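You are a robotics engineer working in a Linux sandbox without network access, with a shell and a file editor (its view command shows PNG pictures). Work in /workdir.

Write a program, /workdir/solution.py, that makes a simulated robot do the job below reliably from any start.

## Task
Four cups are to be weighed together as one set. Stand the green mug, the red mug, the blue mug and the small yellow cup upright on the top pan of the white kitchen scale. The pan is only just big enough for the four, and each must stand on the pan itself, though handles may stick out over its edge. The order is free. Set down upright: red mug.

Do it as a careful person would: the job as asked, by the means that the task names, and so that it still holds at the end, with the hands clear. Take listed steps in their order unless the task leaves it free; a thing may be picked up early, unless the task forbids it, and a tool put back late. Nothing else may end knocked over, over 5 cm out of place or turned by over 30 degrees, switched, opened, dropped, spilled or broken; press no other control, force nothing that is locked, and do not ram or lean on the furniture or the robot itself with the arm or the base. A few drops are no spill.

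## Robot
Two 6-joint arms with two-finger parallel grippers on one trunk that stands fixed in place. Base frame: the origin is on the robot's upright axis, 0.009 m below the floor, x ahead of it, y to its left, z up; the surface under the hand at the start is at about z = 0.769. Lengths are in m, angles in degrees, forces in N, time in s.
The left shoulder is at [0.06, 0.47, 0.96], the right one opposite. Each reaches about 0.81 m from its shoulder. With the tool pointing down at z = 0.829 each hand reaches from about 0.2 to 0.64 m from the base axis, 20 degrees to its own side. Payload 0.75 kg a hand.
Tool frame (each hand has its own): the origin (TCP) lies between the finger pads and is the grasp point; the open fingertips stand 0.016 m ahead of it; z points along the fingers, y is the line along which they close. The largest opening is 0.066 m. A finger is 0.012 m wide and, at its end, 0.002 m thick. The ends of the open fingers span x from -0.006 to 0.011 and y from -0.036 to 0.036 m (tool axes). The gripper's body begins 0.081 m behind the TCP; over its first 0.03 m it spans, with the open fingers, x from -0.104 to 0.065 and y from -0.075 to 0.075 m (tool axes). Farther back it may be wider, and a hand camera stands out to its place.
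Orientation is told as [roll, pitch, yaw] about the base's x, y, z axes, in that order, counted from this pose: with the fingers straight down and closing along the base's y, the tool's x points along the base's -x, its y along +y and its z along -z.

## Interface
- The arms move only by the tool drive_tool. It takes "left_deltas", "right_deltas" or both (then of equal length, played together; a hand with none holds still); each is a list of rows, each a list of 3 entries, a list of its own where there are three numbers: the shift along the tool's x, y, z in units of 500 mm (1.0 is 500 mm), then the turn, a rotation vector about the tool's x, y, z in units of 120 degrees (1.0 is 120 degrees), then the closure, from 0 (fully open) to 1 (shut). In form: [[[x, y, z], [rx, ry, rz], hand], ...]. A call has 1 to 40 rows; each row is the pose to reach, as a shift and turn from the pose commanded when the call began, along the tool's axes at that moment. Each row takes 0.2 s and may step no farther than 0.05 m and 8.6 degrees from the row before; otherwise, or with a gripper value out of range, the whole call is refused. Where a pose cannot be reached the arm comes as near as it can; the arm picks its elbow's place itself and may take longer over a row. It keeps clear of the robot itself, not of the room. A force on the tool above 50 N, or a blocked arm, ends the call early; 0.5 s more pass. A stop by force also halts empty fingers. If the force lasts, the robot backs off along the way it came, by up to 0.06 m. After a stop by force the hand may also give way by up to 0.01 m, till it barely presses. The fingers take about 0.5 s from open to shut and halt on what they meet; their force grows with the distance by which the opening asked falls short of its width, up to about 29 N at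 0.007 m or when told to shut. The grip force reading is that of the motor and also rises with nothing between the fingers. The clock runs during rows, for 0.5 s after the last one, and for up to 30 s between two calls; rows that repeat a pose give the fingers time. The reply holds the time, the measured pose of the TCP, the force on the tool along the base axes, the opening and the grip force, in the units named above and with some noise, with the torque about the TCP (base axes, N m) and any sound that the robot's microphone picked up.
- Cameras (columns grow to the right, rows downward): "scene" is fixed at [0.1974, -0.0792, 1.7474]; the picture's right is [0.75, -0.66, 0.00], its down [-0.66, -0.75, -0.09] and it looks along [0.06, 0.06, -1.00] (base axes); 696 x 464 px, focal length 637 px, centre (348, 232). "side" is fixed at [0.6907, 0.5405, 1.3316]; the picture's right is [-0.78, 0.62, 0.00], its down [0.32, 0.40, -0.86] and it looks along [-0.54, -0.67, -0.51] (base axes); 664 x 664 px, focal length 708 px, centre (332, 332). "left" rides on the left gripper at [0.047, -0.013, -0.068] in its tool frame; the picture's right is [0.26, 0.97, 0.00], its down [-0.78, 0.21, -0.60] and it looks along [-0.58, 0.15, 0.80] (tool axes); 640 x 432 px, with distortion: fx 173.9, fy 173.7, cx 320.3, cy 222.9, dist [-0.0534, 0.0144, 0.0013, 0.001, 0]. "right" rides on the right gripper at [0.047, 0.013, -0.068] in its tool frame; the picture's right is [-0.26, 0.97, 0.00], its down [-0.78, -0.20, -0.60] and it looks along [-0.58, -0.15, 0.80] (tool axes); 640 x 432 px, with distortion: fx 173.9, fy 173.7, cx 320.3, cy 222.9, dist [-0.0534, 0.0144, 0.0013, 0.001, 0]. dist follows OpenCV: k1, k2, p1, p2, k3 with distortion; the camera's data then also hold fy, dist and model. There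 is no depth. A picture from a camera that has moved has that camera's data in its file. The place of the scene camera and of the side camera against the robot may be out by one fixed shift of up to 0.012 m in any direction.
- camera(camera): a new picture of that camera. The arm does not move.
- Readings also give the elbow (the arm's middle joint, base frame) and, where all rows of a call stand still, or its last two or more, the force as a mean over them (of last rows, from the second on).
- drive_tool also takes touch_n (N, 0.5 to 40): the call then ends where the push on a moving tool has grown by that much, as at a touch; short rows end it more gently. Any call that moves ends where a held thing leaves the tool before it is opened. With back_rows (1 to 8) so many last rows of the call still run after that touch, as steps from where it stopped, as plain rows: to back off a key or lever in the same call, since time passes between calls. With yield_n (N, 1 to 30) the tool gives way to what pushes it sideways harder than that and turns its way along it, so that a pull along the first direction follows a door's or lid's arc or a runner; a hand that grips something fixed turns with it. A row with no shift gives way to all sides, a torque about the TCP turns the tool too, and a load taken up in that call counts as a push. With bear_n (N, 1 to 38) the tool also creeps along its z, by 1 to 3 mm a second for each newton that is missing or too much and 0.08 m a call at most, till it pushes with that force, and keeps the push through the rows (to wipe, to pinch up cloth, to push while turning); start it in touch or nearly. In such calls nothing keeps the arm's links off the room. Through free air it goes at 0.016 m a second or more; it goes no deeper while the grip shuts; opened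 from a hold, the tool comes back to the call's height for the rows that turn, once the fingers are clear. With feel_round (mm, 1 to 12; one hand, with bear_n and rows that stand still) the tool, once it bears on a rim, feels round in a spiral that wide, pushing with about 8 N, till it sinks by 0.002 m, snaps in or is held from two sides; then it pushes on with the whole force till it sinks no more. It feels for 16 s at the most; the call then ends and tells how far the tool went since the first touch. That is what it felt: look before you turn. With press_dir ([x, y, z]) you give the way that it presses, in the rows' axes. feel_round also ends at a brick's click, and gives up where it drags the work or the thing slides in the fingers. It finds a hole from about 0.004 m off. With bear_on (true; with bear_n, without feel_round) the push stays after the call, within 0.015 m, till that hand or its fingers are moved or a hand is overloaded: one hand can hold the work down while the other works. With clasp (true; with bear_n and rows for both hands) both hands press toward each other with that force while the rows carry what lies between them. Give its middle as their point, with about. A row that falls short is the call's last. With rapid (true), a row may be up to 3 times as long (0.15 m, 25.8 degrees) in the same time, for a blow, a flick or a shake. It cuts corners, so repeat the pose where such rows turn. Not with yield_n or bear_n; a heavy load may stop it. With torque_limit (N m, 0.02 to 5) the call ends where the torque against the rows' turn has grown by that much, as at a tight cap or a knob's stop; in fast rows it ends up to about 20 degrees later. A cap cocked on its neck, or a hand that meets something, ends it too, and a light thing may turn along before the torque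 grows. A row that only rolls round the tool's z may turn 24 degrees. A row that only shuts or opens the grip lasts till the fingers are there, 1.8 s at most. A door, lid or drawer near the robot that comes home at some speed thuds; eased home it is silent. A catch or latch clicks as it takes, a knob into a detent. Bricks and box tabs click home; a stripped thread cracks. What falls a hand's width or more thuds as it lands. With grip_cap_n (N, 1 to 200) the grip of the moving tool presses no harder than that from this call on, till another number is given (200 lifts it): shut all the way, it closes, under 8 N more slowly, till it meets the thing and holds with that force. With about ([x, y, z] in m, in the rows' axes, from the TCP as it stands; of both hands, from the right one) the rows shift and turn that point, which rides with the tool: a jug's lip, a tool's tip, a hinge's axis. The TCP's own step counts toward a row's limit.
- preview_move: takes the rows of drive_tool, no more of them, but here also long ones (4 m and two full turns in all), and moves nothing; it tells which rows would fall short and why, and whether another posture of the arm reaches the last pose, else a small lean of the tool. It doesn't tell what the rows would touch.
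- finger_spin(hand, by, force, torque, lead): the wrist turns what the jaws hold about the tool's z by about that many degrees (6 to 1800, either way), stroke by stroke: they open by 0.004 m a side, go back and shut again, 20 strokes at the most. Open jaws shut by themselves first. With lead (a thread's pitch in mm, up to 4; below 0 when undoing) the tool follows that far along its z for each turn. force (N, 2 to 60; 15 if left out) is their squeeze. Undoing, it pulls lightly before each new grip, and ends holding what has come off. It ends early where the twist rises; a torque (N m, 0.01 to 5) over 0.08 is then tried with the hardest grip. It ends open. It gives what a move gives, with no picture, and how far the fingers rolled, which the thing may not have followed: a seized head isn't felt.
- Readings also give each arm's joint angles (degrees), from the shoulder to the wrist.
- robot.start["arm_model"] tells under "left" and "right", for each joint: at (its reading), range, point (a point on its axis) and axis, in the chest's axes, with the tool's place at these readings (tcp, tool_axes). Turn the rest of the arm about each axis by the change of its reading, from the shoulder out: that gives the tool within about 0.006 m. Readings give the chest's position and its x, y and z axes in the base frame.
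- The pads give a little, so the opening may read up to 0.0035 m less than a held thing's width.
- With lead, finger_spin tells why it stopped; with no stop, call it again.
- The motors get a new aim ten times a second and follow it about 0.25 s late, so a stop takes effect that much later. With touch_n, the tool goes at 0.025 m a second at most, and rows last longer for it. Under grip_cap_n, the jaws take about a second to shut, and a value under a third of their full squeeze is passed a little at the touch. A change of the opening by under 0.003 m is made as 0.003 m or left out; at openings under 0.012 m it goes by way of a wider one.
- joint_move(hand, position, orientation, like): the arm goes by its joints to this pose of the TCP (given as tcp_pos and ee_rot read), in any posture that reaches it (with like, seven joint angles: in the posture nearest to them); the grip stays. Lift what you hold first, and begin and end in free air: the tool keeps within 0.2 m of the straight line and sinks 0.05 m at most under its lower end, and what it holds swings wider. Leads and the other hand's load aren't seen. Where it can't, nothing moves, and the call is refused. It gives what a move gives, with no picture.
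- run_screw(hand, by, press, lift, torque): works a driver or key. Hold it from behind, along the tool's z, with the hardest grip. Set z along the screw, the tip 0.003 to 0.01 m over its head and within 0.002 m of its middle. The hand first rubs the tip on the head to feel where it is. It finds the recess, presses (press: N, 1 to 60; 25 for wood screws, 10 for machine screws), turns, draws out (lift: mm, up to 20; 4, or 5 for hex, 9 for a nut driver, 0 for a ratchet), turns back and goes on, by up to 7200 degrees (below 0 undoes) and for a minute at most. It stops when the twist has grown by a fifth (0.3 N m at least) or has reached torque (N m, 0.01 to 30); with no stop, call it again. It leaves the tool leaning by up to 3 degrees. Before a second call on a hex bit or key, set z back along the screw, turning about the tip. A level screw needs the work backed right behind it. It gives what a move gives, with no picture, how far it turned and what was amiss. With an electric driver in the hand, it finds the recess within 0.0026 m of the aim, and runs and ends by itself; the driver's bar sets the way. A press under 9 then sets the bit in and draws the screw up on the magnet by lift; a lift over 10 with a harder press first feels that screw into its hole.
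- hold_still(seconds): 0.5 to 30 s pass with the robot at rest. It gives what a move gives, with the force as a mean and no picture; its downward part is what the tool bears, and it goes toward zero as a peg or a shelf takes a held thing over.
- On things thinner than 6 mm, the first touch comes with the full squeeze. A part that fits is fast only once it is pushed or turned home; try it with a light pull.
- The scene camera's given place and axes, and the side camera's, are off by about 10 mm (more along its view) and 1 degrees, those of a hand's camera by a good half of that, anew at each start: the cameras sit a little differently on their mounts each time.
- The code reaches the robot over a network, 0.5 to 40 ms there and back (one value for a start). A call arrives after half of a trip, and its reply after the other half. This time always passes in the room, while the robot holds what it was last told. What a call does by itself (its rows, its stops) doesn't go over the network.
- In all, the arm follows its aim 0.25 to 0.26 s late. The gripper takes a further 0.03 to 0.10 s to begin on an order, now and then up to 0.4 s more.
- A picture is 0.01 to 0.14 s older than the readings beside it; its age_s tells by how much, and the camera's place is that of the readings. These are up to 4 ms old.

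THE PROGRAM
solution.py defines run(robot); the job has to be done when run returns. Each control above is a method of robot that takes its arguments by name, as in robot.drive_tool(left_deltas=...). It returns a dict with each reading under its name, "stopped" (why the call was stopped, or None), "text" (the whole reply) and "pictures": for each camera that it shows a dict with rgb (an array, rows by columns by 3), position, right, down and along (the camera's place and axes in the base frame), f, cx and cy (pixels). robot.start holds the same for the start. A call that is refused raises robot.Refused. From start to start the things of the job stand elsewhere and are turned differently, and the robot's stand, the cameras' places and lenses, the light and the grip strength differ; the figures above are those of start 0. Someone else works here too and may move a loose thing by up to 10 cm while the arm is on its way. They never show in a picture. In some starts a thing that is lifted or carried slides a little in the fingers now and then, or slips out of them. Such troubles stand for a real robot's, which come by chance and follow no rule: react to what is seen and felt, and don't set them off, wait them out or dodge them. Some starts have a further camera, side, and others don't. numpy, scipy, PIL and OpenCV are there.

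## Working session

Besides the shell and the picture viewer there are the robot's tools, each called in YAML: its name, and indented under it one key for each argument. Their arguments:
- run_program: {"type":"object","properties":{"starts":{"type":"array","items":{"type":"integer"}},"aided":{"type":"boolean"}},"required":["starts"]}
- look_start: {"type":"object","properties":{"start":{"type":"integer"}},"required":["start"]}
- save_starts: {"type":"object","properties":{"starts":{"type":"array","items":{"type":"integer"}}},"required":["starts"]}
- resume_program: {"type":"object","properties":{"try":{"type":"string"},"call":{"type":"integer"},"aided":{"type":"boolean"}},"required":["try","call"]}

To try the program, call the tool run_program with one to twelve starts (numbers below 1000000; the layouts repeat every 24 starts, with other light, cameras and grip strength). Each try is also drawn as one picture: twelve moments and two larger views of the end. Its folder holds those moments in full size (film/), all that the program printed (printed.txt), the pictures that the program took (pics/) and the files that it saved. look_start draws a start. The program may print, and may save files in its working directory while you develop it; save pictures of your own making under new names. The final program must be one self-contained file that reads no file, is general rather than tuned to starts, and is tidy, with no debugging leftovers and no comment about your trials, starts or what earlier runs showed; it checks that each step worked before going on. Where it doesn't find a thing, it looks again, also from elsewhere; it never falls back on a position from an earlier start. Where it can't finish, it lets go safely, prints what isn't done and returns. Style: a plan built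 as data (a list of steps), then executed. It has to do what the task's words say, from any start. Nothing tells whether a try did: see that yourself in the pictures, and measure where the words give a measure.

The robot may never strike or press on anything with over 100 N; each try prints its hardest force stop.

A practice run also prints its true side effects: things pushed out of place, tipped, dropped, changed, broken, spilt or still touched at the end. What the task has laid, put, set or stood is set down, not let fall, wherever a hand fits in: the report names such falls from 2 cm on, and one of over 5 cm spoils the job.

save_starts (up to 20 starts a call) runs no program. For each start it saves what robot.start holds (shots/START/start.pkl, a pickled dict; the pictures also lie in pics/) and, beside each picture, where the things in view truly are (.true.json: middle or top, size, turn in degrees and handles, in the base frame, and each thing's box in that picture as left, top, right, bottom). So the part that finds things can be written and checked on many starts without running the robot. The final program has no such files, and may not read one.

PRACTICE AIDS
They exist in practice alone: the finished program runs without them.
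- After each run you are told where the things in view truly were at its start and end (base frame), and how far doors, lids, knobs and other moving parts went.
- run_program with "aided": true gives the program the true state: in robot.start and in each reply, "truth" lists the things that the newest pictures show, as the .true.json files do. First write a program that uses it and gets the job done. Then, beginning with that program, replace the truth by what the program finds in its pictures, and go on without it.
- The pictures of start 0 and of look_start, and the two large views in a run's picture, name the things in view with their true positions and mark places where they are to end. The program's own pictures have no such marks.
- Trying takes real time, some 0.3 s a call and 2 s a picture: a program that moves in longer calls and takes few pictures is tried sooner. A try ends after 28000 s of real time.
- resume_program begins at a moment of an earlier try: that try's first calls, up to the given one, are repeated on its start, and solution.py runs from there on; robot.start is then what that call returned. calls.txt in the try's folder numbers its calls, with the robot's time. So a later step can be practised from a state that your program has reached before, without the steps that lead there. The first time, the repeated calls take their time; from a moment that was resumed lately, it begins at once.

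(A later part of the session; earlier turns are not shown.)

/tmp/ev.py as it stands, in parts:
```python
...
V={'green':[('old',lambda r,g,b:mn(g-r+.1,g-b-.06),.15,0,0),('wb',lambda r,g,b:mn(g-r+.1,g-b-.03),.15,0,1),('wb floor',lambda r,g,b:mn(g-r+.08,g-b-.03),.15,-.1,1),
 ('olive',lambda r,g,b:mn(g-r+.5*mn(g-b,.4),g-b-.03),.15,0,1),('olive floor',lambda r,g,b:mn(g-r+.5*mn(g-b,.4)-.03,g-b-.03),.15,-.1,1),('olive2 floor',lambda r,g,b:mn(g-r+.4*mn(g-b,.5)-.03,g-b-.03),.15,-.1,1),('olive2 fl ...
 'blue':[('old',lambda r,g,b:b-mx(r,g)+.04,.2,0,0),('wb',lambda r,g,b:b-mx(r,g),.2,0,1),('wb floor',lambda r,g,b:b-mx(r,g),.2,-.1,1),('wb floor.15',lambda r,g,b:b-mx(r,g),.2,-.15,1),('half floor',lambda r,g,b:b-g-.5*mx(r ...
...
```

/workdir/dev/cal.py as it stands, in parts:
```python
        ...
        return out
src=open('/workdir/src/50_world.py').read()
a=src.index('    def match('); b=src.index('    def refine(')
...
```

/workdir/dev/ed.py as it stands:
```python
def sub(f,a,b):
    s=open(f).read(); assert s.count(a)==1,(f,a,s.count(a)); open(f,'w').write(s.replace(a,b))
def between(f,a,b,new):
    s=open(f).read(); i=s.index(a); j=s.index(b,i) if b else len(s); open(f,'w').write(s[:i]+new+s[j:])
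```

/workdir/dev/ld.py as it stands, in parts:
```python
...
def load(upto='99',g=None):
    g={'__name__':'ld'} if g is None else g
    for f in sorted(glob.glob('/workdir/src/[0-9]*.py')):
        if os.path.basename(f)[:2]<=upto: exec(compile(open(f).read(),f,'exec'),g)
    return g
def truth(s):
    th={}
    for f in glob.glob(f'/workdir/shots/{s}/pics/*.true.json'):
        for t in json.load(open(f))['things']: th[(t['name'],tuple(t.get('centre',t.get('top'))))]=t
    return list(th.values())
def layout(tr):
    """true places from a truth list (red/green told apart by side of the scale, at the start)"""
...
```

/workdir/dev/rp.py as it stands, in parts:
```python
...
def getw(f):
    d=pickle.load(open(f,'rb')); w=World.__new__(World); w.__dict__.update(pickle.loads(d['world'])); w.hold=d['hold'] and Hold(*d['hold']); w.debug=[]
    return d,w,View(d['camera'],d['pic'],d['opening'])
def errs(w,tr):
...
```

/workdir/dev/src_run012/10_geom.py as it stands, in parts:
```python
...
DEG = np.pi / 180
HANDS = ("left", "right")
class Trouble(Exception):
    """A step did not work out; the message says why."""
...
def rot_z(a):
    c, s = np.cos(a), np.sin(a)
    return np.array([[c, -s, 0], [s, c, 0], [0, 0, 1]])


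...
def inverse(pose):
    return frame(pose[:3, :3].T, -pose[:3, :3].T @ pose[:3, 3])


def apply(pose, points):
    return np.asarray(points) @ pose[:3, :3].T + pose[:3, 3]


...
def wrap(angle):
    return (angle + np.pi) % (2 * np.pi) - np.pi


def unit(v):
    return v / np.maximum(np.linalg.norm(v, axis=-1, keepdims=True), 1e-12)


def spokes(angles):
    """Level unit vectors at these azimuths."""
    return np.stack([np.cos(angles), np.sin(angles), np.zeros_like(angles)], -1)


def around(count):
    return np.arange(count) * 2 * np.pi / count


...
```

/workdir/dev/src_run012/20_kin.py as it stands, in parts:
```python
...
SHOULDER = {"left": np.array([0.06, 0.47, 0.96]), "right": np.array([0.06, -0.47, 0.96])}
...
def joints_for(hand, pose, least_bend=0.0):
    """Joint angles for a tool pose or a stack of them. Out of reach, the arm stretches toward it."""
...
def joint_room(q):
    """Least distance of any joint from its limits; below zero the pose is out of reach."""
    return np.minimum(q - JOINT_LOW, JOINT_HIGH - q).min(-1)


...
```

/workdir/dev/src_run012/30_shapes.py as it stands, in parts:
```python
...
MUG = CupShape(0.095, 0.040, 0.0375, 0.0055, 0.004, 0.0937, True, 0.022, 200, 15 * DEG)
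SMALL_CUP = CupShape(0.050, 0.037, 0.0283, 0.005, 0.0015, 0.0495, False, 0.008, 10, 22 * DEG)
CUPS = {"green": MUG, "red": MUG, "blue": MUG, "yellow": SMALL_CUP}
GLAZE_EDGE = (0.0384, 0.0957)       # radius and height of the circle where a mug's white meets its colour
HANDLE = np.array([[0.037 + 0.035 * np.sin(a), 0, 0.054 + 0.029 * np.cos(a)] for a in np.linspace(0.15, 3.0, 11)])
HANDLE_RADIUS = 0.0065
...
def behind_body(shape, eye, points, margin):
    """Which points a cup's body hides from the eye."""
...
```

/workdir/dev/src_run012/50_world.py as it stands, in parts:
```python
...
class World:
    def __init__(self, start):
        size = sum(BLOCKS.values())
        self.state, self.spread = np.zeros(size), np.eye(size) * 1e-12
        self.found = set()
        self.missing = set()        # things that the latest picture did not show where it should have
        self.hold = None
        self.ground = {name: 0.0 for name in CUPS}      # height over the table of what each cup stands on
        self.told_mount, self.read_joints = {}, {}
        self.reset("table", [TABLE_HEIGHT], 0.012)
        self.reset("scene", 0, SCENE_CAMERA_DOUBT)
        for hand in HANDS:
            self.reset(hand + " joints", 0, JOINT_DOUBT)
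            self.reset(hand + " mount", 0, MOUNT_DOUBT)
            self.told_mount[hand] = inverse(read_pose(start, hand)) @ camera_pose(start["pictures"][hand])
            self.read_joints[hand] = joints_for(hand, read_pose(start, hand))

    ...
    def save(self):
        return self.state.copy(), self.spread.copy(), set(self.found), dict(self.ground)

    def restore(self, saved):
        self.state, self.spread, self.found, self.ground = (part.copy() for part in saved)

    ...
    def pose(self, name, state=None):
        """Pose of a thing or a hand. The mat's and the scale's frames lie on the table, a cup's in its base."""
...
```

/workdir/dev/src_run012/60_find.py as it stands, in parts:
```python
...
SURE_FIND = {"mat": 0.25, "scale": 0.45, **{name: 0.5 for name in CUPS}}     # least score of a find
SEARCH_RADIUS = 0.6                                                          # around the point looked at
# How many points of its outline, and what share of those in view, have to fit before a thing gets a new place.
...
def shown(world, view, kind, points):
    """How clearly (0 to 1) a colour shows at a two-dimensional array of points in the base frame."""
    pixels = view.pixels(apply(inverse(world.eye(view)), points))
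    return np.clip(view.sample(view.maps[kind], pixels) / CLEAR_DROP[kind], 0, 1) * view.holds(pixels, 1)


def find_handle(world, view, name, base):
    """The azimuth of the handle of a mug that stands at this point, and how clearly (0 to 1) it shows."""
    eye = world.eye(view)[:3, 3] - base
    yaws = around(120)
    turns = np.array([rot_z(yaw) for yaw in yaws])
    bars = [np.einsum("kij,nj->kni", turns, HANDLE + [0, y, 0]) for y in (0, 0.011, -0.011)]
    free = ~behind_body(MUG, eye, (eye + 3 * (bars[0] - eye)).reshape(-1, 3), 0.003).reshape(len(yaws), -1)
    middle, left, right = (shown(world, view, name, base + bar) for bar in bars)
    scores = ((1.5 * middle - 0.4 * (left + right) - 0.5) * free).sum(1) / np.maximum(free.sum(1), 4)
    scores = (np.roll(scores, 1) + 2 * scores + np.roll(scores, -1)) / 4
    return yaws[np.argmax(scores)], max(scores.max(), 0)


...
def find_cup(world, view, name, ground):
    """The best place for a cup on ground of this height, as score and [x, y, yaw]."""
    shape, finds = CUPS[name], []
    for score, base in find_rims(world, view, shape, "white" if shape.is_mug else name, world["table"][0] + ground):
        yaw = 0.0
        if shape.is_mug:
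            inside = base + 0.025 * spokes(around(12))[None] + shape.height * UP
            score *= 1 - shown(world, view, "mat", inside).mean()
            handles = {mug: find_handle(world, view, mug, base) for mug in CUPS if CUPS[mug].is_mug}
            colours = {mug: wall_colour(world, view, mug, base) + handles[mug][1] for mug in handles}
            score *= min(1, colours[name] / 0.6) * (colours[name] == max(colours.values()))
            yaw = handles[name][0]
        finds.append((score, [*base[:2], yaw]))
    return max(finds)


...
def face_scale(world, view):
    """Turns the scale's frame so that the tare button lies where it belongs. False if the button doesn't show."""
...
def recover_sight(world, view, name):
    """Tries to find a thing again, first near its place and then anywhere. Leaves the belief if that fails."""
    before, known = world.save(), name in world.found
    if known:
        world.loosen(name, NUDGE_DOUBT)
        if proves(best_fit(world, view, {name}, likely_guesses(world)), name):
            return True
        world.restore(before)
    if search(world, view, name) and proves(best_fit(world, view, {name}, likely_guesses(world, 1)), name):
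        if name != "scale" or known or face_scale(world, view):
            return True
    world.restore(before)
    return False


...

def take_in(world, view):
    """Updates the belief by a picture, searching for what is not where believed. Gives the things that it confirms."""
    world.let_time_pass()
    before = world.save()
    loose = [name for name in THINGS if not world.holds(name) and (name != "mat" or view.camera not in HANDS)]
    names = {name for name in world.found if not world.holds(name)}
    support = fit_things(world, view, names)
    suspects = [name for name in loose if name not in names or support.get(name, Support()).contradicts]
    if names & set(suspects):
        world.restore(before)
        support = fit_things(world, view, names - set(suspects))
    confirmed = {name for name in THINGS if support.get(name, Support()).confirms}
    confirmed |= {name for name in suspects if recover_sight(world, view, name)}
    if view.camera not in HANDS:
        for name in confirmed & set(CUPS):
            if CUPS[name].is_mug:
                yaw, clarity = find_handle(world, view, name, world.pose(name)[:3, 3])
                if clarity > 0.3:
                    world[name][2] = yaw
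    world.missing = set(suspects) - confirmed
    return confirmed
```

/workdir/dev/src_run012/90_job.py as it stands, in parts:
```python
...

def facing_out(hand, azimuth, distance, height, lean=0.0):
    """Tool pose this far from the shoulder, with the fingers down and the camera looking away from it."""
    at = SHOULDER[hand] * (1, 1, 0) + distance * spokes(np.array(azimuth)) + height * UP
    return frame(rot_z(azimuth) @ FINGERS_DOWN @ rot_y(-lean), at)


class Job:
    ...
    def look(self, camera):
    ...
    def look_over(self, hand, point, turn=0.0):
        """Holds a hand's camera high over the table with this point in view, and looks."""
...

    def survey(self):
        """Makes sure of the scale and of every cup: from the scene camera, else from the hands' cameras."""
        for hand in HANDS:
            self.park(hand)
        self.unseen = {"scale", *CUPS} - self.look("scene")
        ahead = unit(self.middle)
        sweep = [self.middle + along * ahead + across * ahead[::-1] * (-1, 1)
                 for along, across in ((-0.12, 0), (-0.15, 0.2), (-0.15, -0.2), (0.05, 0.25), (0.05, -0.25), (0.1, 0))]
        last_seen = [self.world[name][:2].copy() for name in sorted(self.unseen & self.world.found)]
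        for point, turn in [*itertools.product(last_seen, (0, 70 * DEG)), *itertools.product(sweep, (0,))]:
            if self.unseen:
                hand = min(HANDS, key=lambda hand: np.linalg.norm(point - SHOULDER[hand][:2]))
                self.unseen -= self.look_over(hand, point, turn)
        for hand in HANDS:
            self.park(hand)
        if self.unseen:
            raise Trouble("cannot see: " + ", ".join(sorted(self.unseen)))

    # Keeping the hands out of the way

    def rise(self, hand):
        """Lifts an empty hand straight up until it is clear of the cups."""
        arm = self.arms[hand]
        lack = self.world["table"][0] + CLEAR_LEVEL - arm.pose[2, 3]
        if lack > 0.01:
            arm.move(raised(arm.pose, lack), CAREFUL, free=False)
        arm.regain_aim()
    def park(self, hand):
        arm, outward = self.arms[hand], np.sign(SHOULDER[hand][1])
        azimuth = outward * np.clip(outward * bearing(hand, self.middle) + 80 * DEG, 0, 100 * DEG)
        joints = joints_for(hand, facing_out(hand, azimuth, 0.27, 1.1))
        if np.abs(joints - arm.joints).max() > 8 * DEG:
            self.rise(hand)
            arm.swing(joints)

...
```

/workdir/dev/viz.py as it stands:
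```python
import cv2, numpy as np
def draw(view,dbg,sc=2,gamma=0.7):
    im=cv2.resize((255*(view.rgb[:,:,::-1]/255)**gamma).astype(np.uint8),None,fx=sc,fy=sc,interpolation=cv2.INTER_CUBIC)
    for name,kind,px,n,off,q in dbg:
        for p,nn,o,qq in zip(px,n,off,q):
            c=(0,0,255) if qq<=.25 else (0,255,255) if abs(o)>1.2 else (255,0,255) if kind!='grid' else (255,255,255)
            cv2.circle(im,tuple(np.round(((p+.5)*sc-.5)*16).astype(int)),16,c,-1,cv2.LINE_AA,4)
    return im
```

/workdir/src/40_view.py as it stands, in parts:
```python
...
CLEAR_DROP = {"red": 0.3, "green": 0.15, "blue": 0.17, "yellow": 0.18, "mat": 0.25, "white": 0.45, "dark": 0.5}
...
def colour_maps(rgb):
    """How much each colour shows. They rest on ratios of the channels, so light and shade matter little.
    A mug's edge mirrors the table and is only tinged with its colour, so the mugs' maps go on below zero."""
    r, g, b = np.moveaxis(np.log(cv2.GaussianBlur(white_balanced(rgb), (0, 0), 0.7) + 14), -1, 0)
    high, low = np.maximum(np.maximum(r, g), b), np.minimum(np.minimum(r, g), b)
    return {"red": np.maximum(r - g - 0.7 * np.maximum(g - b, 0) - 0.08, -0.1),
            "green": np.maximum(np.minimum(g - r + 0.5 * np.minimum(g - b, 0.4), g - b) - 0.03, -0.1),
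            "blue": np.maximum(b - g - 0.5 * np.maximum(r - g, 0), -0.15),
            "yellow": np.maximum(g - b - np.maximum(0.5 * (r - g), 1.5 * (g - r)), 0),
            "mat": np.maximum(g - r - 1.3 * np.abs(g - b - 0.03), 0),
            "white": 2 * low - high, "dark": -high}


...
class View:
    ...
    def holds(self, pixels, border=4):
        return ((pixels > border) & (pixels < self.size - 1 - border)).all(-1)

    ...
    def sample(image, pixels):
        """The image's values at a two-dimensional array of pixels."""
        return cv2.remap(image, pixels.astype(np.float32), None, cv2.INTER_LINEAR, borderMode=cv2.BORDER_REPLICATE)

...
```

```bash
cd /workdir && export OMP_NUM_THREADS=1; grep -h "TROUBLE" runs/0{09,10,11,12}*/trace.txt | sort | uniq -c | sort -rn; python - <<'E'
import sys; sys.path.insert(0,'dev')
from ed import *
sub('src/40_view.py','np.minimum(g - r + 0.5 * np.minimum(g - b, 0.4), g - b) - 0.03','np.minimum(g - r + 0.5 * np.minimum(g - b, 0.4), g - b - 0.15 * (g - r)) - 0.03')
E
sed -i "s/('olive2 floor',lambda r,g,b:mn(g-r+.4\*mn(g-b,.5)-.03,g-b-.03)/('olive3 floor',lambda r,g,b:mn(g-r+.5*mn(g-b,.4),g-b-.15*(g-r))-.03/" /tmp/ev.py; python /tmp/ev.py | grep green
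cat > dev/post.py <<'E'
import sys; sys.path.insert(0,'dev')
from rp import *
def one(f):
    d,w,v=getw(f)
    if w.hold: return
    conf=take_in(w,v); return f,w.save(),conf
if __name__=='__main__':
    from multiprocessing import Pool
    fs=[f for f in sorted(glob.glob('runs/01*/v*.pkl')) if '011_start28' not in f]
    R=[r for r in Pool(2).map(one,fs,8) if r]; pickle.dump(R,open('/tmp/post.pkl','wb')); print(len(R))
E
time python dev/post.py
```

```text
      6 TROUBLE the left hand does not see the green cup
      4 TROUBLE the right hand does not see the red cup
      3 TROUBLE the yellow cup has been moved
      3 TROUBLE the red cup has slid in the fingers
      3 TROUBLE the red cup does not stand in its corner
      3 TROUBLE the green cup has slid in the fingers
      3 TROUBLE the blue cup has been moved
      2 TROUBLE the yellow cup does not stand in its corner
      2 TROUBLE the red cup has been moved
      2 TROUBLE the green cup has been moved
      2 TROUBLE the blue cup has slid in the fingers
      1 TROUBLE the right hand does not see the blue cup
      1 TROUBLE the left arm stopped: stopped in row 10 (left hand): the held thing left the tool; the commanded pose is now the measured one
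      1 TROUBLE the left arm cannot take the yellow cup to its place
      1 TROUBLE the green cup cannot be made out in the hand
green old                  [0.15 0.28 0.44 0.65 0.81 0.97]
green wb                   [0.31 0.36 0.49 0.65 0.86 0.98]
green wb floor             [0.33 0.41 0.62 0.74 0.93 1.  ]
green olive                [0.26 0.43 0.53 0.69 0.9  0.98]
green olive floor          [0.26 0.48 0.59 0.81 0.94 1.  ]
green olive3 floor         [0.19 0.48 0.58 0.75 0.93 0.99]
green olive2 floor.15      [0.26 0.47 0.59 0.8  0.94 1.  ]
922
real	5m11.544s
user	10m5.940s
sys	0m11.207s
```

```bash
cd /workdir && export OMP_NUM_THREADS=1; cat > dev/hd.py <<'E'
import sys; sys.path.insert(0,'dev')
from rp import *
def tyaw(w,tr,c):
    nm={'blue':'rinsing mug'}.get(c,'mug'); best=(.04,None)
    for t in tr:
        if t['name']==nm:
            a=np.radians(t['yaw']); p=np.array(t['centre'][:2])-0.018*np.array([np.cos(a),np.sin(a)]); dd=np.linalg.norm(p-w.pose(c)[:2,3])
            if dd<best[0]: best=(dd,a)
    return best[1]
def lev(world,view,kind,points):
    pixels = view.pixels(apply(inverse(world.eye(view)), points))
    return view.sample(view.maps[kind], pixels) / CLEAR_DROP[kind], view.holds(pixels, 1)
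def mk(off=.012,mode=0,sat=1,minfree=4,far=3):
  def fh(world,view,name,base):
    eye = world.eye(view)[:3, 3] - base
    yaws = around(120)
    bars = np.einsum("kij,nj->kni", np.array([rot_z(yaw) for yaw in yaws]), HANDLE)
    across = off*unit(np.cross(np.gradient(bars,axis=1),bars-eye))
    free = ~behind_body(MUG, eye, (eye + far * (bars - eye)).reshape(-1, 3), 0.003).reshape(len(yaws), -1)
    if mode>=2: across=off*spokes(yaws+np.pi/2)[:,None]
    (m,ok),(l,_),(r,_)=(lev(world,view,name,base+bars+s*across) for s in (0,1,-1))
    if mode==0:
        m,l,r=(np.clip(x/sat,0,1) for x in (m,l,r)); s=1.5*m*ok-.4*(l+r)-.5
    elif mode in(1,2): s=1.5*np.clip(np.minimum(m,m-(l+r)/2)/sat,0,1)*ok-.5
    else:
        a2=off*unit(np.cross(np.gradient(bars,axis=1),bars-eye))
        l2,r2=(lev(world,view,name,base+bars+s*a2)[0] for s in (1,-1))
        s=1.5*np.clip(np.minimum(m,m-np.minimum(l+r,l2+r2)/2)/sat,0,1)*ok-.5
    scores=(s*free).sum(1)/np.maximum(free.sum(1),minfree)
    scores=sum(np.roll(scores,k)*(3-abs(k)) for k in range(-2,3))/9
    return yaws[np.argmax(scores)], max(scores.max(), 0)
  return fh
V={'old':find_handle,'perp':mk(),'perp sat2':mk(sat=2),'ridge':mk(mode=1),'ridge sat2':mk(mode=1,sat=2),'ridge y sat2':mk(mode=2,sat=2),'both':mk(mode=3),'both sat1.5':mk(mode=3,sat=1.5),'both sat2':mk(mode=3,sat=2)}
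def one(a):
    f,sv,conf=a; d,w,v=getw(f); w.restore(sv); out=[]
    for c in conf&{'red','green','blue'}:
        ty=tyaw(w,d['truth'],c)
        if ty is None: continue
        out.append((f,c,d['camera']=='scene',w.ground[c]>.01,[(lambda y,cl:(wrap(y-ty)/DEG,cl))(*fh(w,v,c,w.pose(c)[:3,3])) for fh in V.values()],np.linalg.norm((w.eye(v)-w.pose(c))[:2,3]),(w.eye(v)-w.pose(c))[2,3]))
    return out
if __name__=='__main__':
    from multiprocessing import Pool
    R=sum(Pool(2).map(one,pickle.load(open('/tmp/post.pkl','rb')),8),[]); pickle.dump(R,open('/tmp/hd.pkl','wb'))
    for sc in (True,False):
        A=np.array([r[4] for r in R if r[2]==sc and (sc or r[6]>.2)]); print('scene' if sc else 'hand high',len(A))
        for i,k in enumerate(V):
            e,cl=abs(A[:,i,0]),A[:,i,1]
            print(' ',k.ljust(14),' | '.join(f"cl>{t}: n={(cl>t).sum()} rms={np.sqrt(np.mean(e[(cl>t)&(e<20)]**2)):.1f} bad={((cl>t)&(e>20)).sum()}" for t in (.1,.3,.5,.7)))
E
time python dev/hd.py
```

```text
scene 546
  old            cl>0.1: n=538 rms=2.5 bad=0 | cl>0.3: n=538 rms=2.5 bad=0 | cl>0.5: n=472 rms=2.1 bad=0 | cl>0.7: n=215 rms=1.6 bad=0
  perp           cl>0.1: n=538 rms=1.8 bad=0 | cl>0.3: n=537 rms=1.8 bad=0 | cl>0.5: n=512 rms=1.8 bad=0 | cl>0.7: n=100 rms=1.4 bad=0
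  perp sat2      cl>0.1: n=524 rms=1.9 bad=0 | cl>0.3: n=493 rms=1.9 bad=0 | cl>0.5: n=373 rms=1.7 bad=0 | cl>0.7: n=24 rms=1.2 bad=0
  ridge          cl>0.1: n=536 rms=1.9 bad=0 | cl>0.3: n=532 rms=1.9 bad=0 | cl>0.5: n=524 rms=1.9 bad=0 | cl>0.7: n=471 rms=1.8 bad=0
  ridge sat2     cl>0.1: n=514 rms=1.9 bad=0 | cl>0.3: n=422 rms=1.8 bad=0 | cl>0.5: n=269 rms=1.7 bad=0 | cl>0.7: n=106 rms=1.7 bad=0
  ridge y sat2   cl>0.1: n=518 rms=1.9 bad=0 | cl>0.3: n=460 rms=1.9 bad=0 | cl>0.5: n=325 rms=1.8 bad=0 | cl>0.7: n=134 rms=1.8 bad=0
  both           cl>0.1: n=540 rms=1.8 bad=2 | cl>0.3: n=534 rms=1.8 bad=0 | cl>0.5: n=532 rms=1.8 bad=0 | cl>0.7: n=501 rms=1.8 bad=0
  both sat1.5    cl>0.1: n=533 rms=1.8 bad=0 | cl>0.3: n=524 rms=1.8 bad=0 | cl>0.5: n=488 rms=1.8 bad=0 | cl>0.7: n=334 rms=1.7 bad=0
  both sat2      cl>0.1: n=524 rms=1.8 bad=0 | cl>0.3: n=471 rms=1.8 bad=0 | cl>0.5: n=348 rms=1.8 bad=0 | cl>0.7: n=150 rms=1.8 bad=0
hand high 661
  old            cl>0.1: n=312 rms=2.1 bad=5 | cl>0.3: n=288 rms=1.9 bad=2 | cl>0.5: n=240 rms=1.5 bad=1 | cl>0.7: n=46 rms=1.4 bad=0
  perp           cl>0.1: n=306 rms=1.7 bad=3 | cl>0.3: n=282 rms=1.5 bad=0 | cl>0.5: n=254 rms=1.5 bad=0 | cl>0.7: n=78 rms=1.3 bad=0
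  perp sat2      cl>0.1: n=285 rms=1.6 bad=0 | cl>0.3: n=251 rms=1.6 bad=0 | cl>0.5: n=188 rms=1.4 bad=0 | cl>0.7: n=52 rms=1.4 bad=0
  ridge          cl>0.1: n=304 rms=1.9 bad=3 | cl>0.3: n=281 rms=1.7 bad=0 | cl>0.5: n=269 rms=1.7 bad=0 | cl>0.7: n=215 rms=1.6 bad=0
  ridge sat2     cl>0.1: n=272 rms=1.8 bad=0 | cl>0.3: n=221 rms=1.7 bad=0 | cl>0.5: n=170 rms=1.6 bad=0 | cl>0.7: n=88 rms=1.8 bad=0
  ridge y sat2   cl>0.1: n=269 rms=1.9 bad=0 | cl>0.3: n=206 rms=1.8 bad=0 | cl>0.5: n=106 rms=1.9 bad=0 | cl>0.7: n=39 rms=2.1 bad=0
  both           cl>0.1: n=311 rms=1.9 bad=5 | cl>0.3: n=284 rms=1.7 bad=0 | cl>0.5: n=276 rms=1.7 bad=0 | cl>0.7: n=236 rms=1.6 bad=0
  both sat1.5    cl>0.1: n=296 rms=1.8 bad=1 | cl>0.3: n=275 rms=1.7 bad=0 | cl>0.5: n=244 rms=1.7 bad=0 | cl>0.7: n=161 rms=1.6 bad=0
  both sat2      cl>0.1: n=284 rms=1.8 bad=0 | cl>0.3: n=244 rms=1.8 bad=0 | cl>0.5: n=186 rms=1.7 bad=0 | cl>0.7: n=100 rms=1.7 bad=0
real	0m20.947s
user	0m36.865s
sys	0m4.304s
```

```bash
cd /workdir && export OMP_NUM_THREADS=1; python - <<'E'
import pickle,numpy as np
R=pickle.load(open('/tmp/hd.pkl','rb'))
for nm,sel in (('low',lambda r:not r[2] and r[6]<=.2),('high near',lambda r:not r[2] and r[6]>.2 and r[5]<.1),('high mid',lambda r:not r[2] and r[6]>.2 and .1<r[5]<.2)):
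    A=np.array([r[4][1] for r in R if sel(r)]); e,cl=abs(A[:,0]),A[:,1]
    print(nm,len(A),' | '.join(f"cl>{t}: n={(cl>t).sum()} rms={np.sqrt(np.mean(e[(cl>t)&(e<20)]**2)):.1f} max={e[cl>t].max():.0f} bad={((cl>t)&(e>20)).sum()}" for t in (.1,.3,.4,.5)))
print([(r[0][5:],r[1],np.round(r[4][1],2).tolist()) for r in R if r[4][1][1]>.15 and abs(r[4][1][0])>10])
E
```

```text
low 737 cl>0.1: n=264 rms=1.9 max=11 bad=0 | cl>0.3: n=243 rms=1.8 max=11 bad=0 | cl>0.4: n=234 rms=1.8 max=11 bad=0 | cl>0.5: n=217 rms=1.8 max=11 bad=0
high near 245 cl>0.1: n=208 rms=1.6 max=33 bad=1 | cl>0.3: n=201 rms=1.5 max=4 bad=0 | cl>0.4: n=198 rms=1.5 max=4 bad=0 | cl>0.5: n=182 rms=1.5 max=4 bad=0
high mid 178 cl>0.1: n=47 rms=1.4 max=178 bad=2 | cl>0.3: n=38 rms=1.3 max=4 bad=0 | cl>0.4: n=36 rms=1.4 max=4 bad=0 | cl>0.5: n=33 rms=1.3 max=3 bad=0
[('010_start18/v060.pkl', 'green', [178.0, 0.22]), ('010_start19/v049.pkl', 'blue', [-11.0, 0.87])]
```

```bash
cd /workdir && export OMP_NUM_THREADS=1; python - <<'E'
import sys; sys.path.insert(0,'dev')
from ed import *
F='src/60_find.py'
between(F,'    turns = np.array([rot_z(yaw) for yaw in yaws])\n    bars','    return yaws[np.argmax(scores)]','''    bars = np.array([HANDLE @ rot_z(yaw).T for yaw in yaws])
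    across = 0.012 * unit(np.cross(np.gradient(bars, axis=1), bars - eye))
    free = ~behind_body(MUG, eye, (eye + 3 * (bars - eye)).reshape(-1, 3), 0.003).reshape(len(yaws), -1)
    middle, left, right = (shown(world, view, name, base + bars + side * across) for side in (0, 1, -1))
    scores = ((1.5 * middle - 0.4 * (left + right) - 0.5) * free).sum(1) / np.maximum(free.sum(1), 4)
    scores = sum((3 - abs(k)) * np.roll(scores, k) for k in range(-2, 3)) / 9
''')
sub(F,'''handles = {mug: find_handle(world, view, mug, base) for mug in CUPS if CUPS[mug].is_mug}''','''handles = {mug: find_handle(world, view, mug, base) for mug in MUGS}''')
sub(F,'''        if name != "scale" or known or face_scale(world, view):
            return True''','''        if name != "scale" or known or face_scale(world, view):
            world.handle_unseen |= {name} & MUGS
            return True''')
between(F,'    if view.camera not in HANDS:\n        for name in confirmed & set(CUPS)','    world.missing =','''    for name in confirmed & MUGS & set(loose):
        yaw, clarity = find_handle(world, view, name, world.pose(name)[:3, 3])
        if clarity > CLEAR_HANDLE:
            world[name][2] = yaw
            world.handle_unseen.discard(name)
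''')
sub(F,'''SEARCH_RADIUS = 0.6 ''','''CLEAR_HANDLE = 0.35                                                          # least score of a handle
SEARCH_RADIUS = 0.6 ''')
sub('src/30_shapes.py','''"yellow": SMALL_CUP}
''','''"yellow": SMALL_CUP}
MUGS = {name for name, shape in CUPS.items() if shape.is_mug}
''')
sub('src/50_world.py','''        self.hold = None
        self.ground =''','''        self.handle_unseen = set()  # mugs whose handle has not shown since they were found
        self.hold = None
        self.ground =''')
J='src/90_job.py'
between(J,'    def survey(self):','    # Keeping the hands','''    def viewpoints(self):
        """Points to look over, each with a turn of the hand: where things were last seen, then all about the scale."""
        for name in sorted(self.unseen & self.world.found):
            yield from self.views_of(name)
        ahead = unit(self.middle)
        for along, across in ((-0.12, 0), (-0.15, 0.2), (-0.15, -0.2), (0.05, 0.25), (0.05, -0.25), (0.1, 0)):
            yield self.middle + along * ahead + across * ahead[::-1] * (-1, 1), 0.0
            for name in sorted(self.world.handle_unseen):
                yield from self.views_of(name)

    def views_of(self, name):
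        for beyond, turn in ((0.1, 0), (0, 0), (0.05, 70 * DEG), (0.05, -70 * DEG)):
            if name in self.unseen:
                point = self.world[name][:2]
                yield point + beyond * unit(point - SHOULDER[nearest_hand(point)][:2]), turn

    def survey(self):
        """Makes sure of the scale, the cups and their handles: from the scene camera, else from the hands' cameras."""
        for hand in HANDS:
            self.park(hand)
        self.unseen = {"scale", *CUPS} - (self.look("scene") - self.world.handle_unseen)
        for point, turn in itertools.takewhile(lambda _: self.unseen, self.viewpoints()):
            self.unseen -= self.look_over(nearest_hand(point), point, turn) - self.world.handle_unseen
        for hand in HANDS:
            self.park(hand)
        if self.unseen:
            raise Trouble("cannot see: " + ", ".join(sorted(self.unseen)))

''')
sub(J,'''def facing_out(''','''def nearest_hand(point):
    return min(HANDS, key=lambda hand: np.linalg.norm(point - SHOULDER[hand][:2]))


def facing_out(''')
E
python - <<'E'
import sys; sys.path.insert(0,'/workdir/dev')
from ld import *
load('99',globals())
st=pickle.load(open('/workdir/shots/0/start.pkl','rb')); w=World(st)
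for d in (.27,.4,.48,.5,.52,.54,.56):
  for lean in (-12,0,12,25):
   for h in (.23,.19):
    p=facing_out('left',0,d,.76+h,lean*DEG); c=p@w.told_mount['left']
    print(d,lean,h,'room',round(joint_room(joints_for('left',p))/DEG),'cam',(c[:3,3]-[.06,.47,.76]).round(3),end=' | ')
   print()
D=[]
for s in range(24):
    L=layout(truth(s))
    D.append([round(float(min(np.linalg.norm(L[c][:2]-SHOULDER[h][:2]) for h in HANDS)),2) for c in CUPS if c in L])
print(D)
E
```

```text
0.27 -12 0.23 room 34 cam [ 0.238 -0.012  0.307] | 0.27 -12 0.19 room 42 cam [ 0.238 -0.012  0.267] | 
0.27 0 0.23 room 40 cam [ 0.223 -0.012  0.299] | 0.27 0 0.19 room 35 cam [ 0.223 -0.012  0.259] | 
0.27 12 0.23 room 33 cam [ 0.21  -0.012  0.287] | 0.27 12 0.19 room 27 cam [ 0.21  -0.012  0.247] | 
0.27 25 0.23 room 24 cam [ 0.198 -0.012  0.272] | 0.27 25 0.19 room 18 cam [ 0.198 -0.012  0.232] | 
0.4 -12 0.23 room 27 cam [ 0.368 -0.012  0.307] | 0.4 -12 0.19 room 34 cam [ 0.368 -0.012  0.267] | 
0.4 0 0.23 room 42 cam [ 0.353 -0.012  0.299] | 0.4 0 0.19 room 49 cam [ 0.353 -0.012  0.259] | 
0.4 12 0.23 room 49 cam [ 0.34  -0.012  0.287] | 0.4 12 0.19 room 42 cam [ 0.34  -0.012  0.247] | 
0.4 25 0.23 room 32 cam [ 0.328 -0.012  0.272] | 0.4 25 0.19 room 24 cam [ 0.328 -0.012  0.232] | 
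0.48 -12 0.23 room 16 cam [ 0.448 -0.012  0.307] | 0.48 -12 0.19 room 24 cam [ 0.448 -0.012  0.267] | 
0.48 0 0.23 room 34 cam [ 0.433 -0.012  0.299] | 0.48 0 0.19 room 40 cam [ 0.433 -0.012  0.259] | 
0.48 12 0.23 room 50 cam [ 0.42  -0.012  0.287] | 0.48 12 0.19 room 47 cam [ 0.42  -0.012  0.247] | 
0.48 25 0.23 room 35 cam [ 0.408 -0.012  0.272] | 0.48 25 0.19 room 28 cam [ 0.408 -0.012  0.232] | 
0.5 -12 0.23 room 11 cam [ 0.468 -0.012  0.307] | 0.5 -12 0.19 room 19 cam [ 0.468 -0.012  0.267] | 
0.5 0 0.23 room 31 cam [ 0.453 -0.012  0.299] | 0.5 0 0.19 room 36 cam [ 0.453 -0.012  0.259] | 
0.5 12 0.23 room 46 cam [ 0.44  -0.012  0.287] | 0.5 12 0.19 room 44 cam [ 0.44  -0.012  0.247] | 
0.5 25 0.23 room 37 cam [ 0.428 -0.012  0.272] | 0.5 25 0.19 room 30 cam [ 0.428 -0.012  0.232] | 
0.52 -12 0.23 room -5 cam [ 0.488 -0.012  0.307] | 0.52 -12 0.19 room 13 cam [ 0.488 -0.012  0.267] | 
0.52 0 0.23 room 28 cam [ 0.473 -0.012  0.299] | 0.52 0 0.19 room 31 cam [ 0.473 -0.012  0.259] | 
0.52 12 0.23 room 41 cam [ 0.46  -0.012  0.287] | 0.52 12 0.19 room 40 cam [ 0.46  -0.012  0.247] | 
0.52 25 0.23 room 38 cam [ 0.448 -0.012  0.272] | 0.52 25 0.19 room 32 cam [ 0.448 -0.012  0.232] | 
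0.54 -12 0.23 room -11 cam [ 0.508 -0.012  0.307] | 0.54 -12 0.19 room -11 cam [ 0.508 -0.012  0.267] | 
0.54 0 0.23 room 18 cam [ 0.493 -0.012  0.299] | 0.54 0 0.19 room 26 cam [ 0.493 -0.012  0.259] | 
0.54 12 0.23 room 37 cam [ 0.48  -0.012  0.287] | 0.54 12 0.19 room 36 cam [ 0.48  -0.012  0.247] | 
0.54 25 0.23 room 40 cam [ 0.468 -0.012  0.272] | 0.54 25 0.19 room 34 cam [ 0.468 -0.012  0.232] | 
0.56 -12 0.23 room -11 cam [ 0.528 -0.012  0.307] | 0.56 -12 0.19 room -11 cam [ 0.528 -0.012  0.267] | 
0.56 0 0.23 room -6 cam [ 0.513 -0.012  0.299] | 0.56 0 0.19 room 15 cam [ 0.513 -0.012  0.259] | 
0.56 12 0.23 room 31 cam [ 0.5   -0.012  0.287] | 0.56 12 0.19 room 31 cam [ 0.5   -0.012  0.247] | 
0.56 25 0.23 room 42 cam [ 0.488 -0.012  0.272] | 0.56 25 0.19 room 36 cam [ 0.488 -0.012  0.232] | 
[[0.41, 0.35, 0.44, 0.52], [0.57, 0.3, 0.36, 0.47], [0.36, 0.33, 0.43, 0.5], [0.35, 0.32, 0.42, 0.49], [0.35, 0.25, 0.41, 0.51], [0.42, 0.21, 0.33, 0.46], [0.44, 0.3, 0.39, 0.46], [0.27, 0.57, 0.45, 0.36], [0.34, 0.36, 0.48, 0.41], [0.51, 0.31, 0.35, 0.45], [0.38, 0.42, 0.51, 0.47], [0.37, 0.41, 0.5, 0.48], [0.32, 0.34, 0.47, 0.43], [0.39, 0.37, 0.49, 0.5], [0.39, 0.28, 0.4, 0.5], [0.36, 0.4, 0.52, 0.47], [0.34, 0.28, 0.45, 0.47], [0.42, 0.3, 0.39, 0.48], [0.38, 0.33, 0.45, 0.48], [0.53, 0.34, 0.36, 0.45], [0.31, 0.36, 0.47, 0.48], [0.34, 0.63, 0.5, 0.41], [0.59, 0.32, 0.35, 0.45], [0.31, 0.37, 0.47, 0.44]]
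```

```bash
cd /workdir && export OMP_NUM_THREADS=1; python - <<'E'
import sys; sys.path.insert(0,'dev')
from ed import *
F='src/60_find.py'
between(F,'    for name in confirmed & MUGS & set(loose):','    world.missing =','''    for name in confirmed & MUGS & set(loose):
        turn_handle(world, view, name)
''')
sub(F,'''def take_in(world, view):''','''def turn_handle(world, view, name):
    """Turns a mug so that its handle lies where it shows. One that has never shown is taken to be on the far side."""
    yaw, clarity = find_handle(world, view, name, world.pose(name)[:3, 3])
    if clarity > CLEAR_HANDLE:
        world[name][2] = yaw
        world.handle_unseen.discard(name)
    elif name in world.handle_unseen:
        x, y = world[name][:2] - world.eye(view)[:2, 3]
        world[name][2] = np.arctan2(y, x)


def take_in(world, view):''')
J='src/90_job.py'
between(J,'    def viewpoints(self):','    # Keeping the hands','''    def search_over(self, point, turn=0.0):
        self.unseen -= self.look_over(nearest_hand(point), point, turn)

    def inspect(self, name):
        """Looks from several sides at where a thing is believed to be, till it shows, and its handle too."""
        for beyond, turn in ((0.1, 0), (0, 70 * DEG), (0, -70 * DEG)):
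            if name in self.unseen | self.world.handle_unseen:
                point = self.world[name][:2]
                self.search_over(point + beyond * unit(point - SHOULDER[nearest_hand(point)][:2]), turn)

    def survey(self):
        """Makes sure of the scale and of every cup: from the scene camera, else from the hands' cameras."""
        for hand in HANDS:
            self.park(hand)
        self.unseen = {"scale", *CUPS} - self.look("scene")
        for name in sorted(self.unseen & self.world.found):
            self.inspect(name)
        ahead = unit(self.middle)
        for along, across in ((-0.12, 0), (-0.15, 0.2), (-0.15, -0.2), (0.05, 0.25), (0.05, -0.25), (0.1, 0)):
            if self.unseen:
                self.search_over(self.middle + along * ahead + across * ahead[::-1] * (-1, 1))
        for name in sorted(self.world.handle_unseen):
            self.inspect(name)
        for hand in HANDS:
            self.park(hand)
        if self.unseen:
            raise Trouble("cannot see: " + ", ".join(sorted(self.unseen)))

''')
sub('dev/rp.py',"w.debug=[]\n    return","w.debug=[]; w.__dict__.setdefault('handle_unseen',set())\n    return")
E
time python dev/rs.py 'runs/010*,runs/011*,runs/012*' 2>&1 | cut -c1-200
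```

```text
green 264 unconfirmed 0 mean [ 0.1 -0.3  1.1 -0.1] sd [1.3 0.9 1.8 0.7] max [ 9.3  3.3 12.3  4.7]
red 285 unconfirmed 0 mean [  1.2 -17.1   7.3  -4.3] sd [13.9 50.8 18.  12. ] max [167.8 188.3  73.8  40.6]
blue 212 unconfirmed 2 mean [ 0.1 -0.2  0.8  0.1] sd [0.8 0.8 0.8 0.5] max [2.  2.3 5.9 2.4]
yellow 217 unconfirmed 4 mean [ 0.2 -0.3  1.1 -0.4] sd [0.8 0.8 0.9 0.8] max [3.  2.9 5.  4.3]
010_start10/v058.pkl green fr 0.39 [9.3 0.9 1.7 0.8] sup 1.0 1.0 1.0 1.0 1.0 1.0 1.0 1.0 1.0
010_start11/v039.pkl red fr 0.43 [5.4 2.5 2.8 1.1] sup 1.0 0.9 1.0 1.0 1.0 1.0 1.0
010_start11/v055.pkl green fr 0.39 [8.3 1.4 1.5 0.6] sup 1.0 1.0 1.0 1.0 0.9 0.9 0.9
010_start12/v006.pkl green fr 0.34 [0.7 1.6 4.8 0.7] sup 1.0 1.0 1.0 0.9 0.9 0.9 0.9 1.0 0.9 0.9
010_start14/v079.pkl yellow fr 0.41 [0.5 0.8 3.  1.1] sup 1.0 1.0 1.0 1.0 1.0 1.0
010_start17/v008.pkl red fr 0.40 [1.1 0.7 5.9 0.8] sup 1.0 1.0 1.0 1.0 1.0 1.0 1.0 1.0 1.0
010_start18/v006.pkl green fr 0.43 [1.5 3.3 2.1 0.8] sup 1.0 1.0 1.0 1.0 1.0 1.0
010_start18/v035.pkl red fr 0.46 [1.6 2.6 5.2 0.9] sup 1.0 1.0 0.9 0.9 0.9 0.9 0.9 0.9 1.0 0.9
010_start19/v006.pkl red fr 0.45 [2.9 1.9 4.3 1.1] sup 1.0 1.0 1.0 1.0 1.0 1.0 1.0
010_start20/v006.pkl green fr 0.31 [ 1.6  2.  10.9  4.7] sup 0.6 0.7 0.8 0.8 0.8 0.8 0.7
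010_start20/v018.pkl green fr 0.29 [3.4 0.9 2.4 2.9] sup 0.6 0.7 1.0 0.9 0.9 0.9 0.9
010_start20/v045.pkl yellow fr 0.61 [1.1 2.6 3.8 2.5] sup 0.8 0.9 0.9 1.0 1.0 1.0 1.0
010_start9/v006.pkl red fr 0.37 [3.6 0.9 2.4 1.7] sup 0.9 1.0 1.0 0.9 0.9 0.9 0.9
011_start21/v007.pkl red fr 0.34 [3.1 1.2 1.6 0.8] sup 1.0 1.0 1.0 1.0 1.0 1.0 1.0 1.0
011_start21/v050.pkl yellow fr 0.51 [1.2 2.1 4.2 2.4] sup 1.0 1.0 1.0 0.9 0.9 0.9
011_start22/v021.pkl red fr 0.40 [2.8 2.5 5.2 0.7] sup 1.0 1.0 1.0 1.0 1.0
011_start22/v035.pkl red fr 0.40 [2.1 2.4 4.8 0.7] sup 1.0 1.0 1.0 1.0 0.9 1.0 1.0 1.0
011_start24/v053.pkl green fr 0.41 [5.6 1.2 2.7 0.8] sup 1.0 1.0 1.0 0.9 0.8 0.8 0.9 0.9 0.9 0.9
011_start28/v008.pkl red fr 0.44 [0.7 0.9 6.6 0.7] sup 1.0 0.9 0.9 1.0 1.0
011_start28/v073.pkl yellow fr 0.52 [2.8 1.6 1.3 1. ] sup 1.0 1.0 0.4 0.4 0.4 0.4 1.0 0.9 1.0 1.0
011_start28/v092.pkl red fr 0.52 [167.8 177.2  64.8  40.6] sup 1.0 1.0 0.9 0.9 0.9 1.0 1.0 1.0 1.0 1.0
011_start28/v115.pkl red fr 0.41 [  7.9 188.3  73.8  40.5] sup 0.9 0.9 0.9 0.9 1.0 1.0 1.0 0.9 0.9 1.0 1.0 0.9
011_start28/v140.pkl red fr 0.54 [  4.6 185.9  69.2  40.5] sup 1.0 1.0 1.0 1.0 1.0 1.0 1.0 1.0
011_start30/v006.pkl red fr 0.43 [6.4 1.7 1.4 1.1] sup 0.9 1.0 1.0 0.9 0.9 0.9 0.9 0.9 0.9 0.9
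011_start35/v050.pkl green fr 0.33 [5.9 1.1 1.2 0.7] sup 1.0 1.0 0.9 0.9 0.8 0.9 0.9
011_start40/v052.pkl yellow fr 0.42 [1.1 0.7 3.1 2. ] sup 1.0 0.9 1.0 1.0 1.0 1.0
011_start44/v053.pkl red fr 0.38 [6.5 2.3 2.9 0.8] sup 1.0 1.0 1.0 1.0 1.0 1.0 1.0 0.9
012_start25/v021.pkl red fr 0.37 [4.7 1.1 1.6 0.7] sup 0.9 1.0 1.0 1.0 1.0 1.0 0.9
012_start27/v038.pkl green fr 0.40 [1.9 1.6 8.2 1.7] sup 0.8 0.8 0.8 0.8 0.8 0.8 0.9 0.9 0.9 1.0 1.0 0.9
012_start28/v009.pkl red fr 0.46 [5.  1.3 4.4 1. ] sup 1.0 1.0 1.0 1.0 1.0
012_start28/v036.pkl green fr 0.40 [ 3.   1.6 12.3  1. ] sup 0.9 0.9 1.0 1.0 1.0 1.0
012_start28/v063.pkl blue fr 0.45 [1.6 0.8 5.9 0.5] sup 1.0 1.0 1.0 1.0 1.0
012_start28/v088.pkl yellow fr 0.61 [3.  0.7 5.  4.3] sup 0.9 1.0 1.0 1.0 1.0 1.0 1.0
012_start29/v034.pkl blue fr 0.47 [2.7 1.8 2.4 1.3] sup 0.4 0.4 0.9 0.9 0.9 0.9 0.9
012_start4/v024.pkl green fr 0.45 [2.6 2.2 3.2 0.9] sup 0.9 1.0 0.9 1.0 1.0 0.9 1.0 0.9
real	5m41.994s
user	11m7.894s
sys	0m2.089s
```

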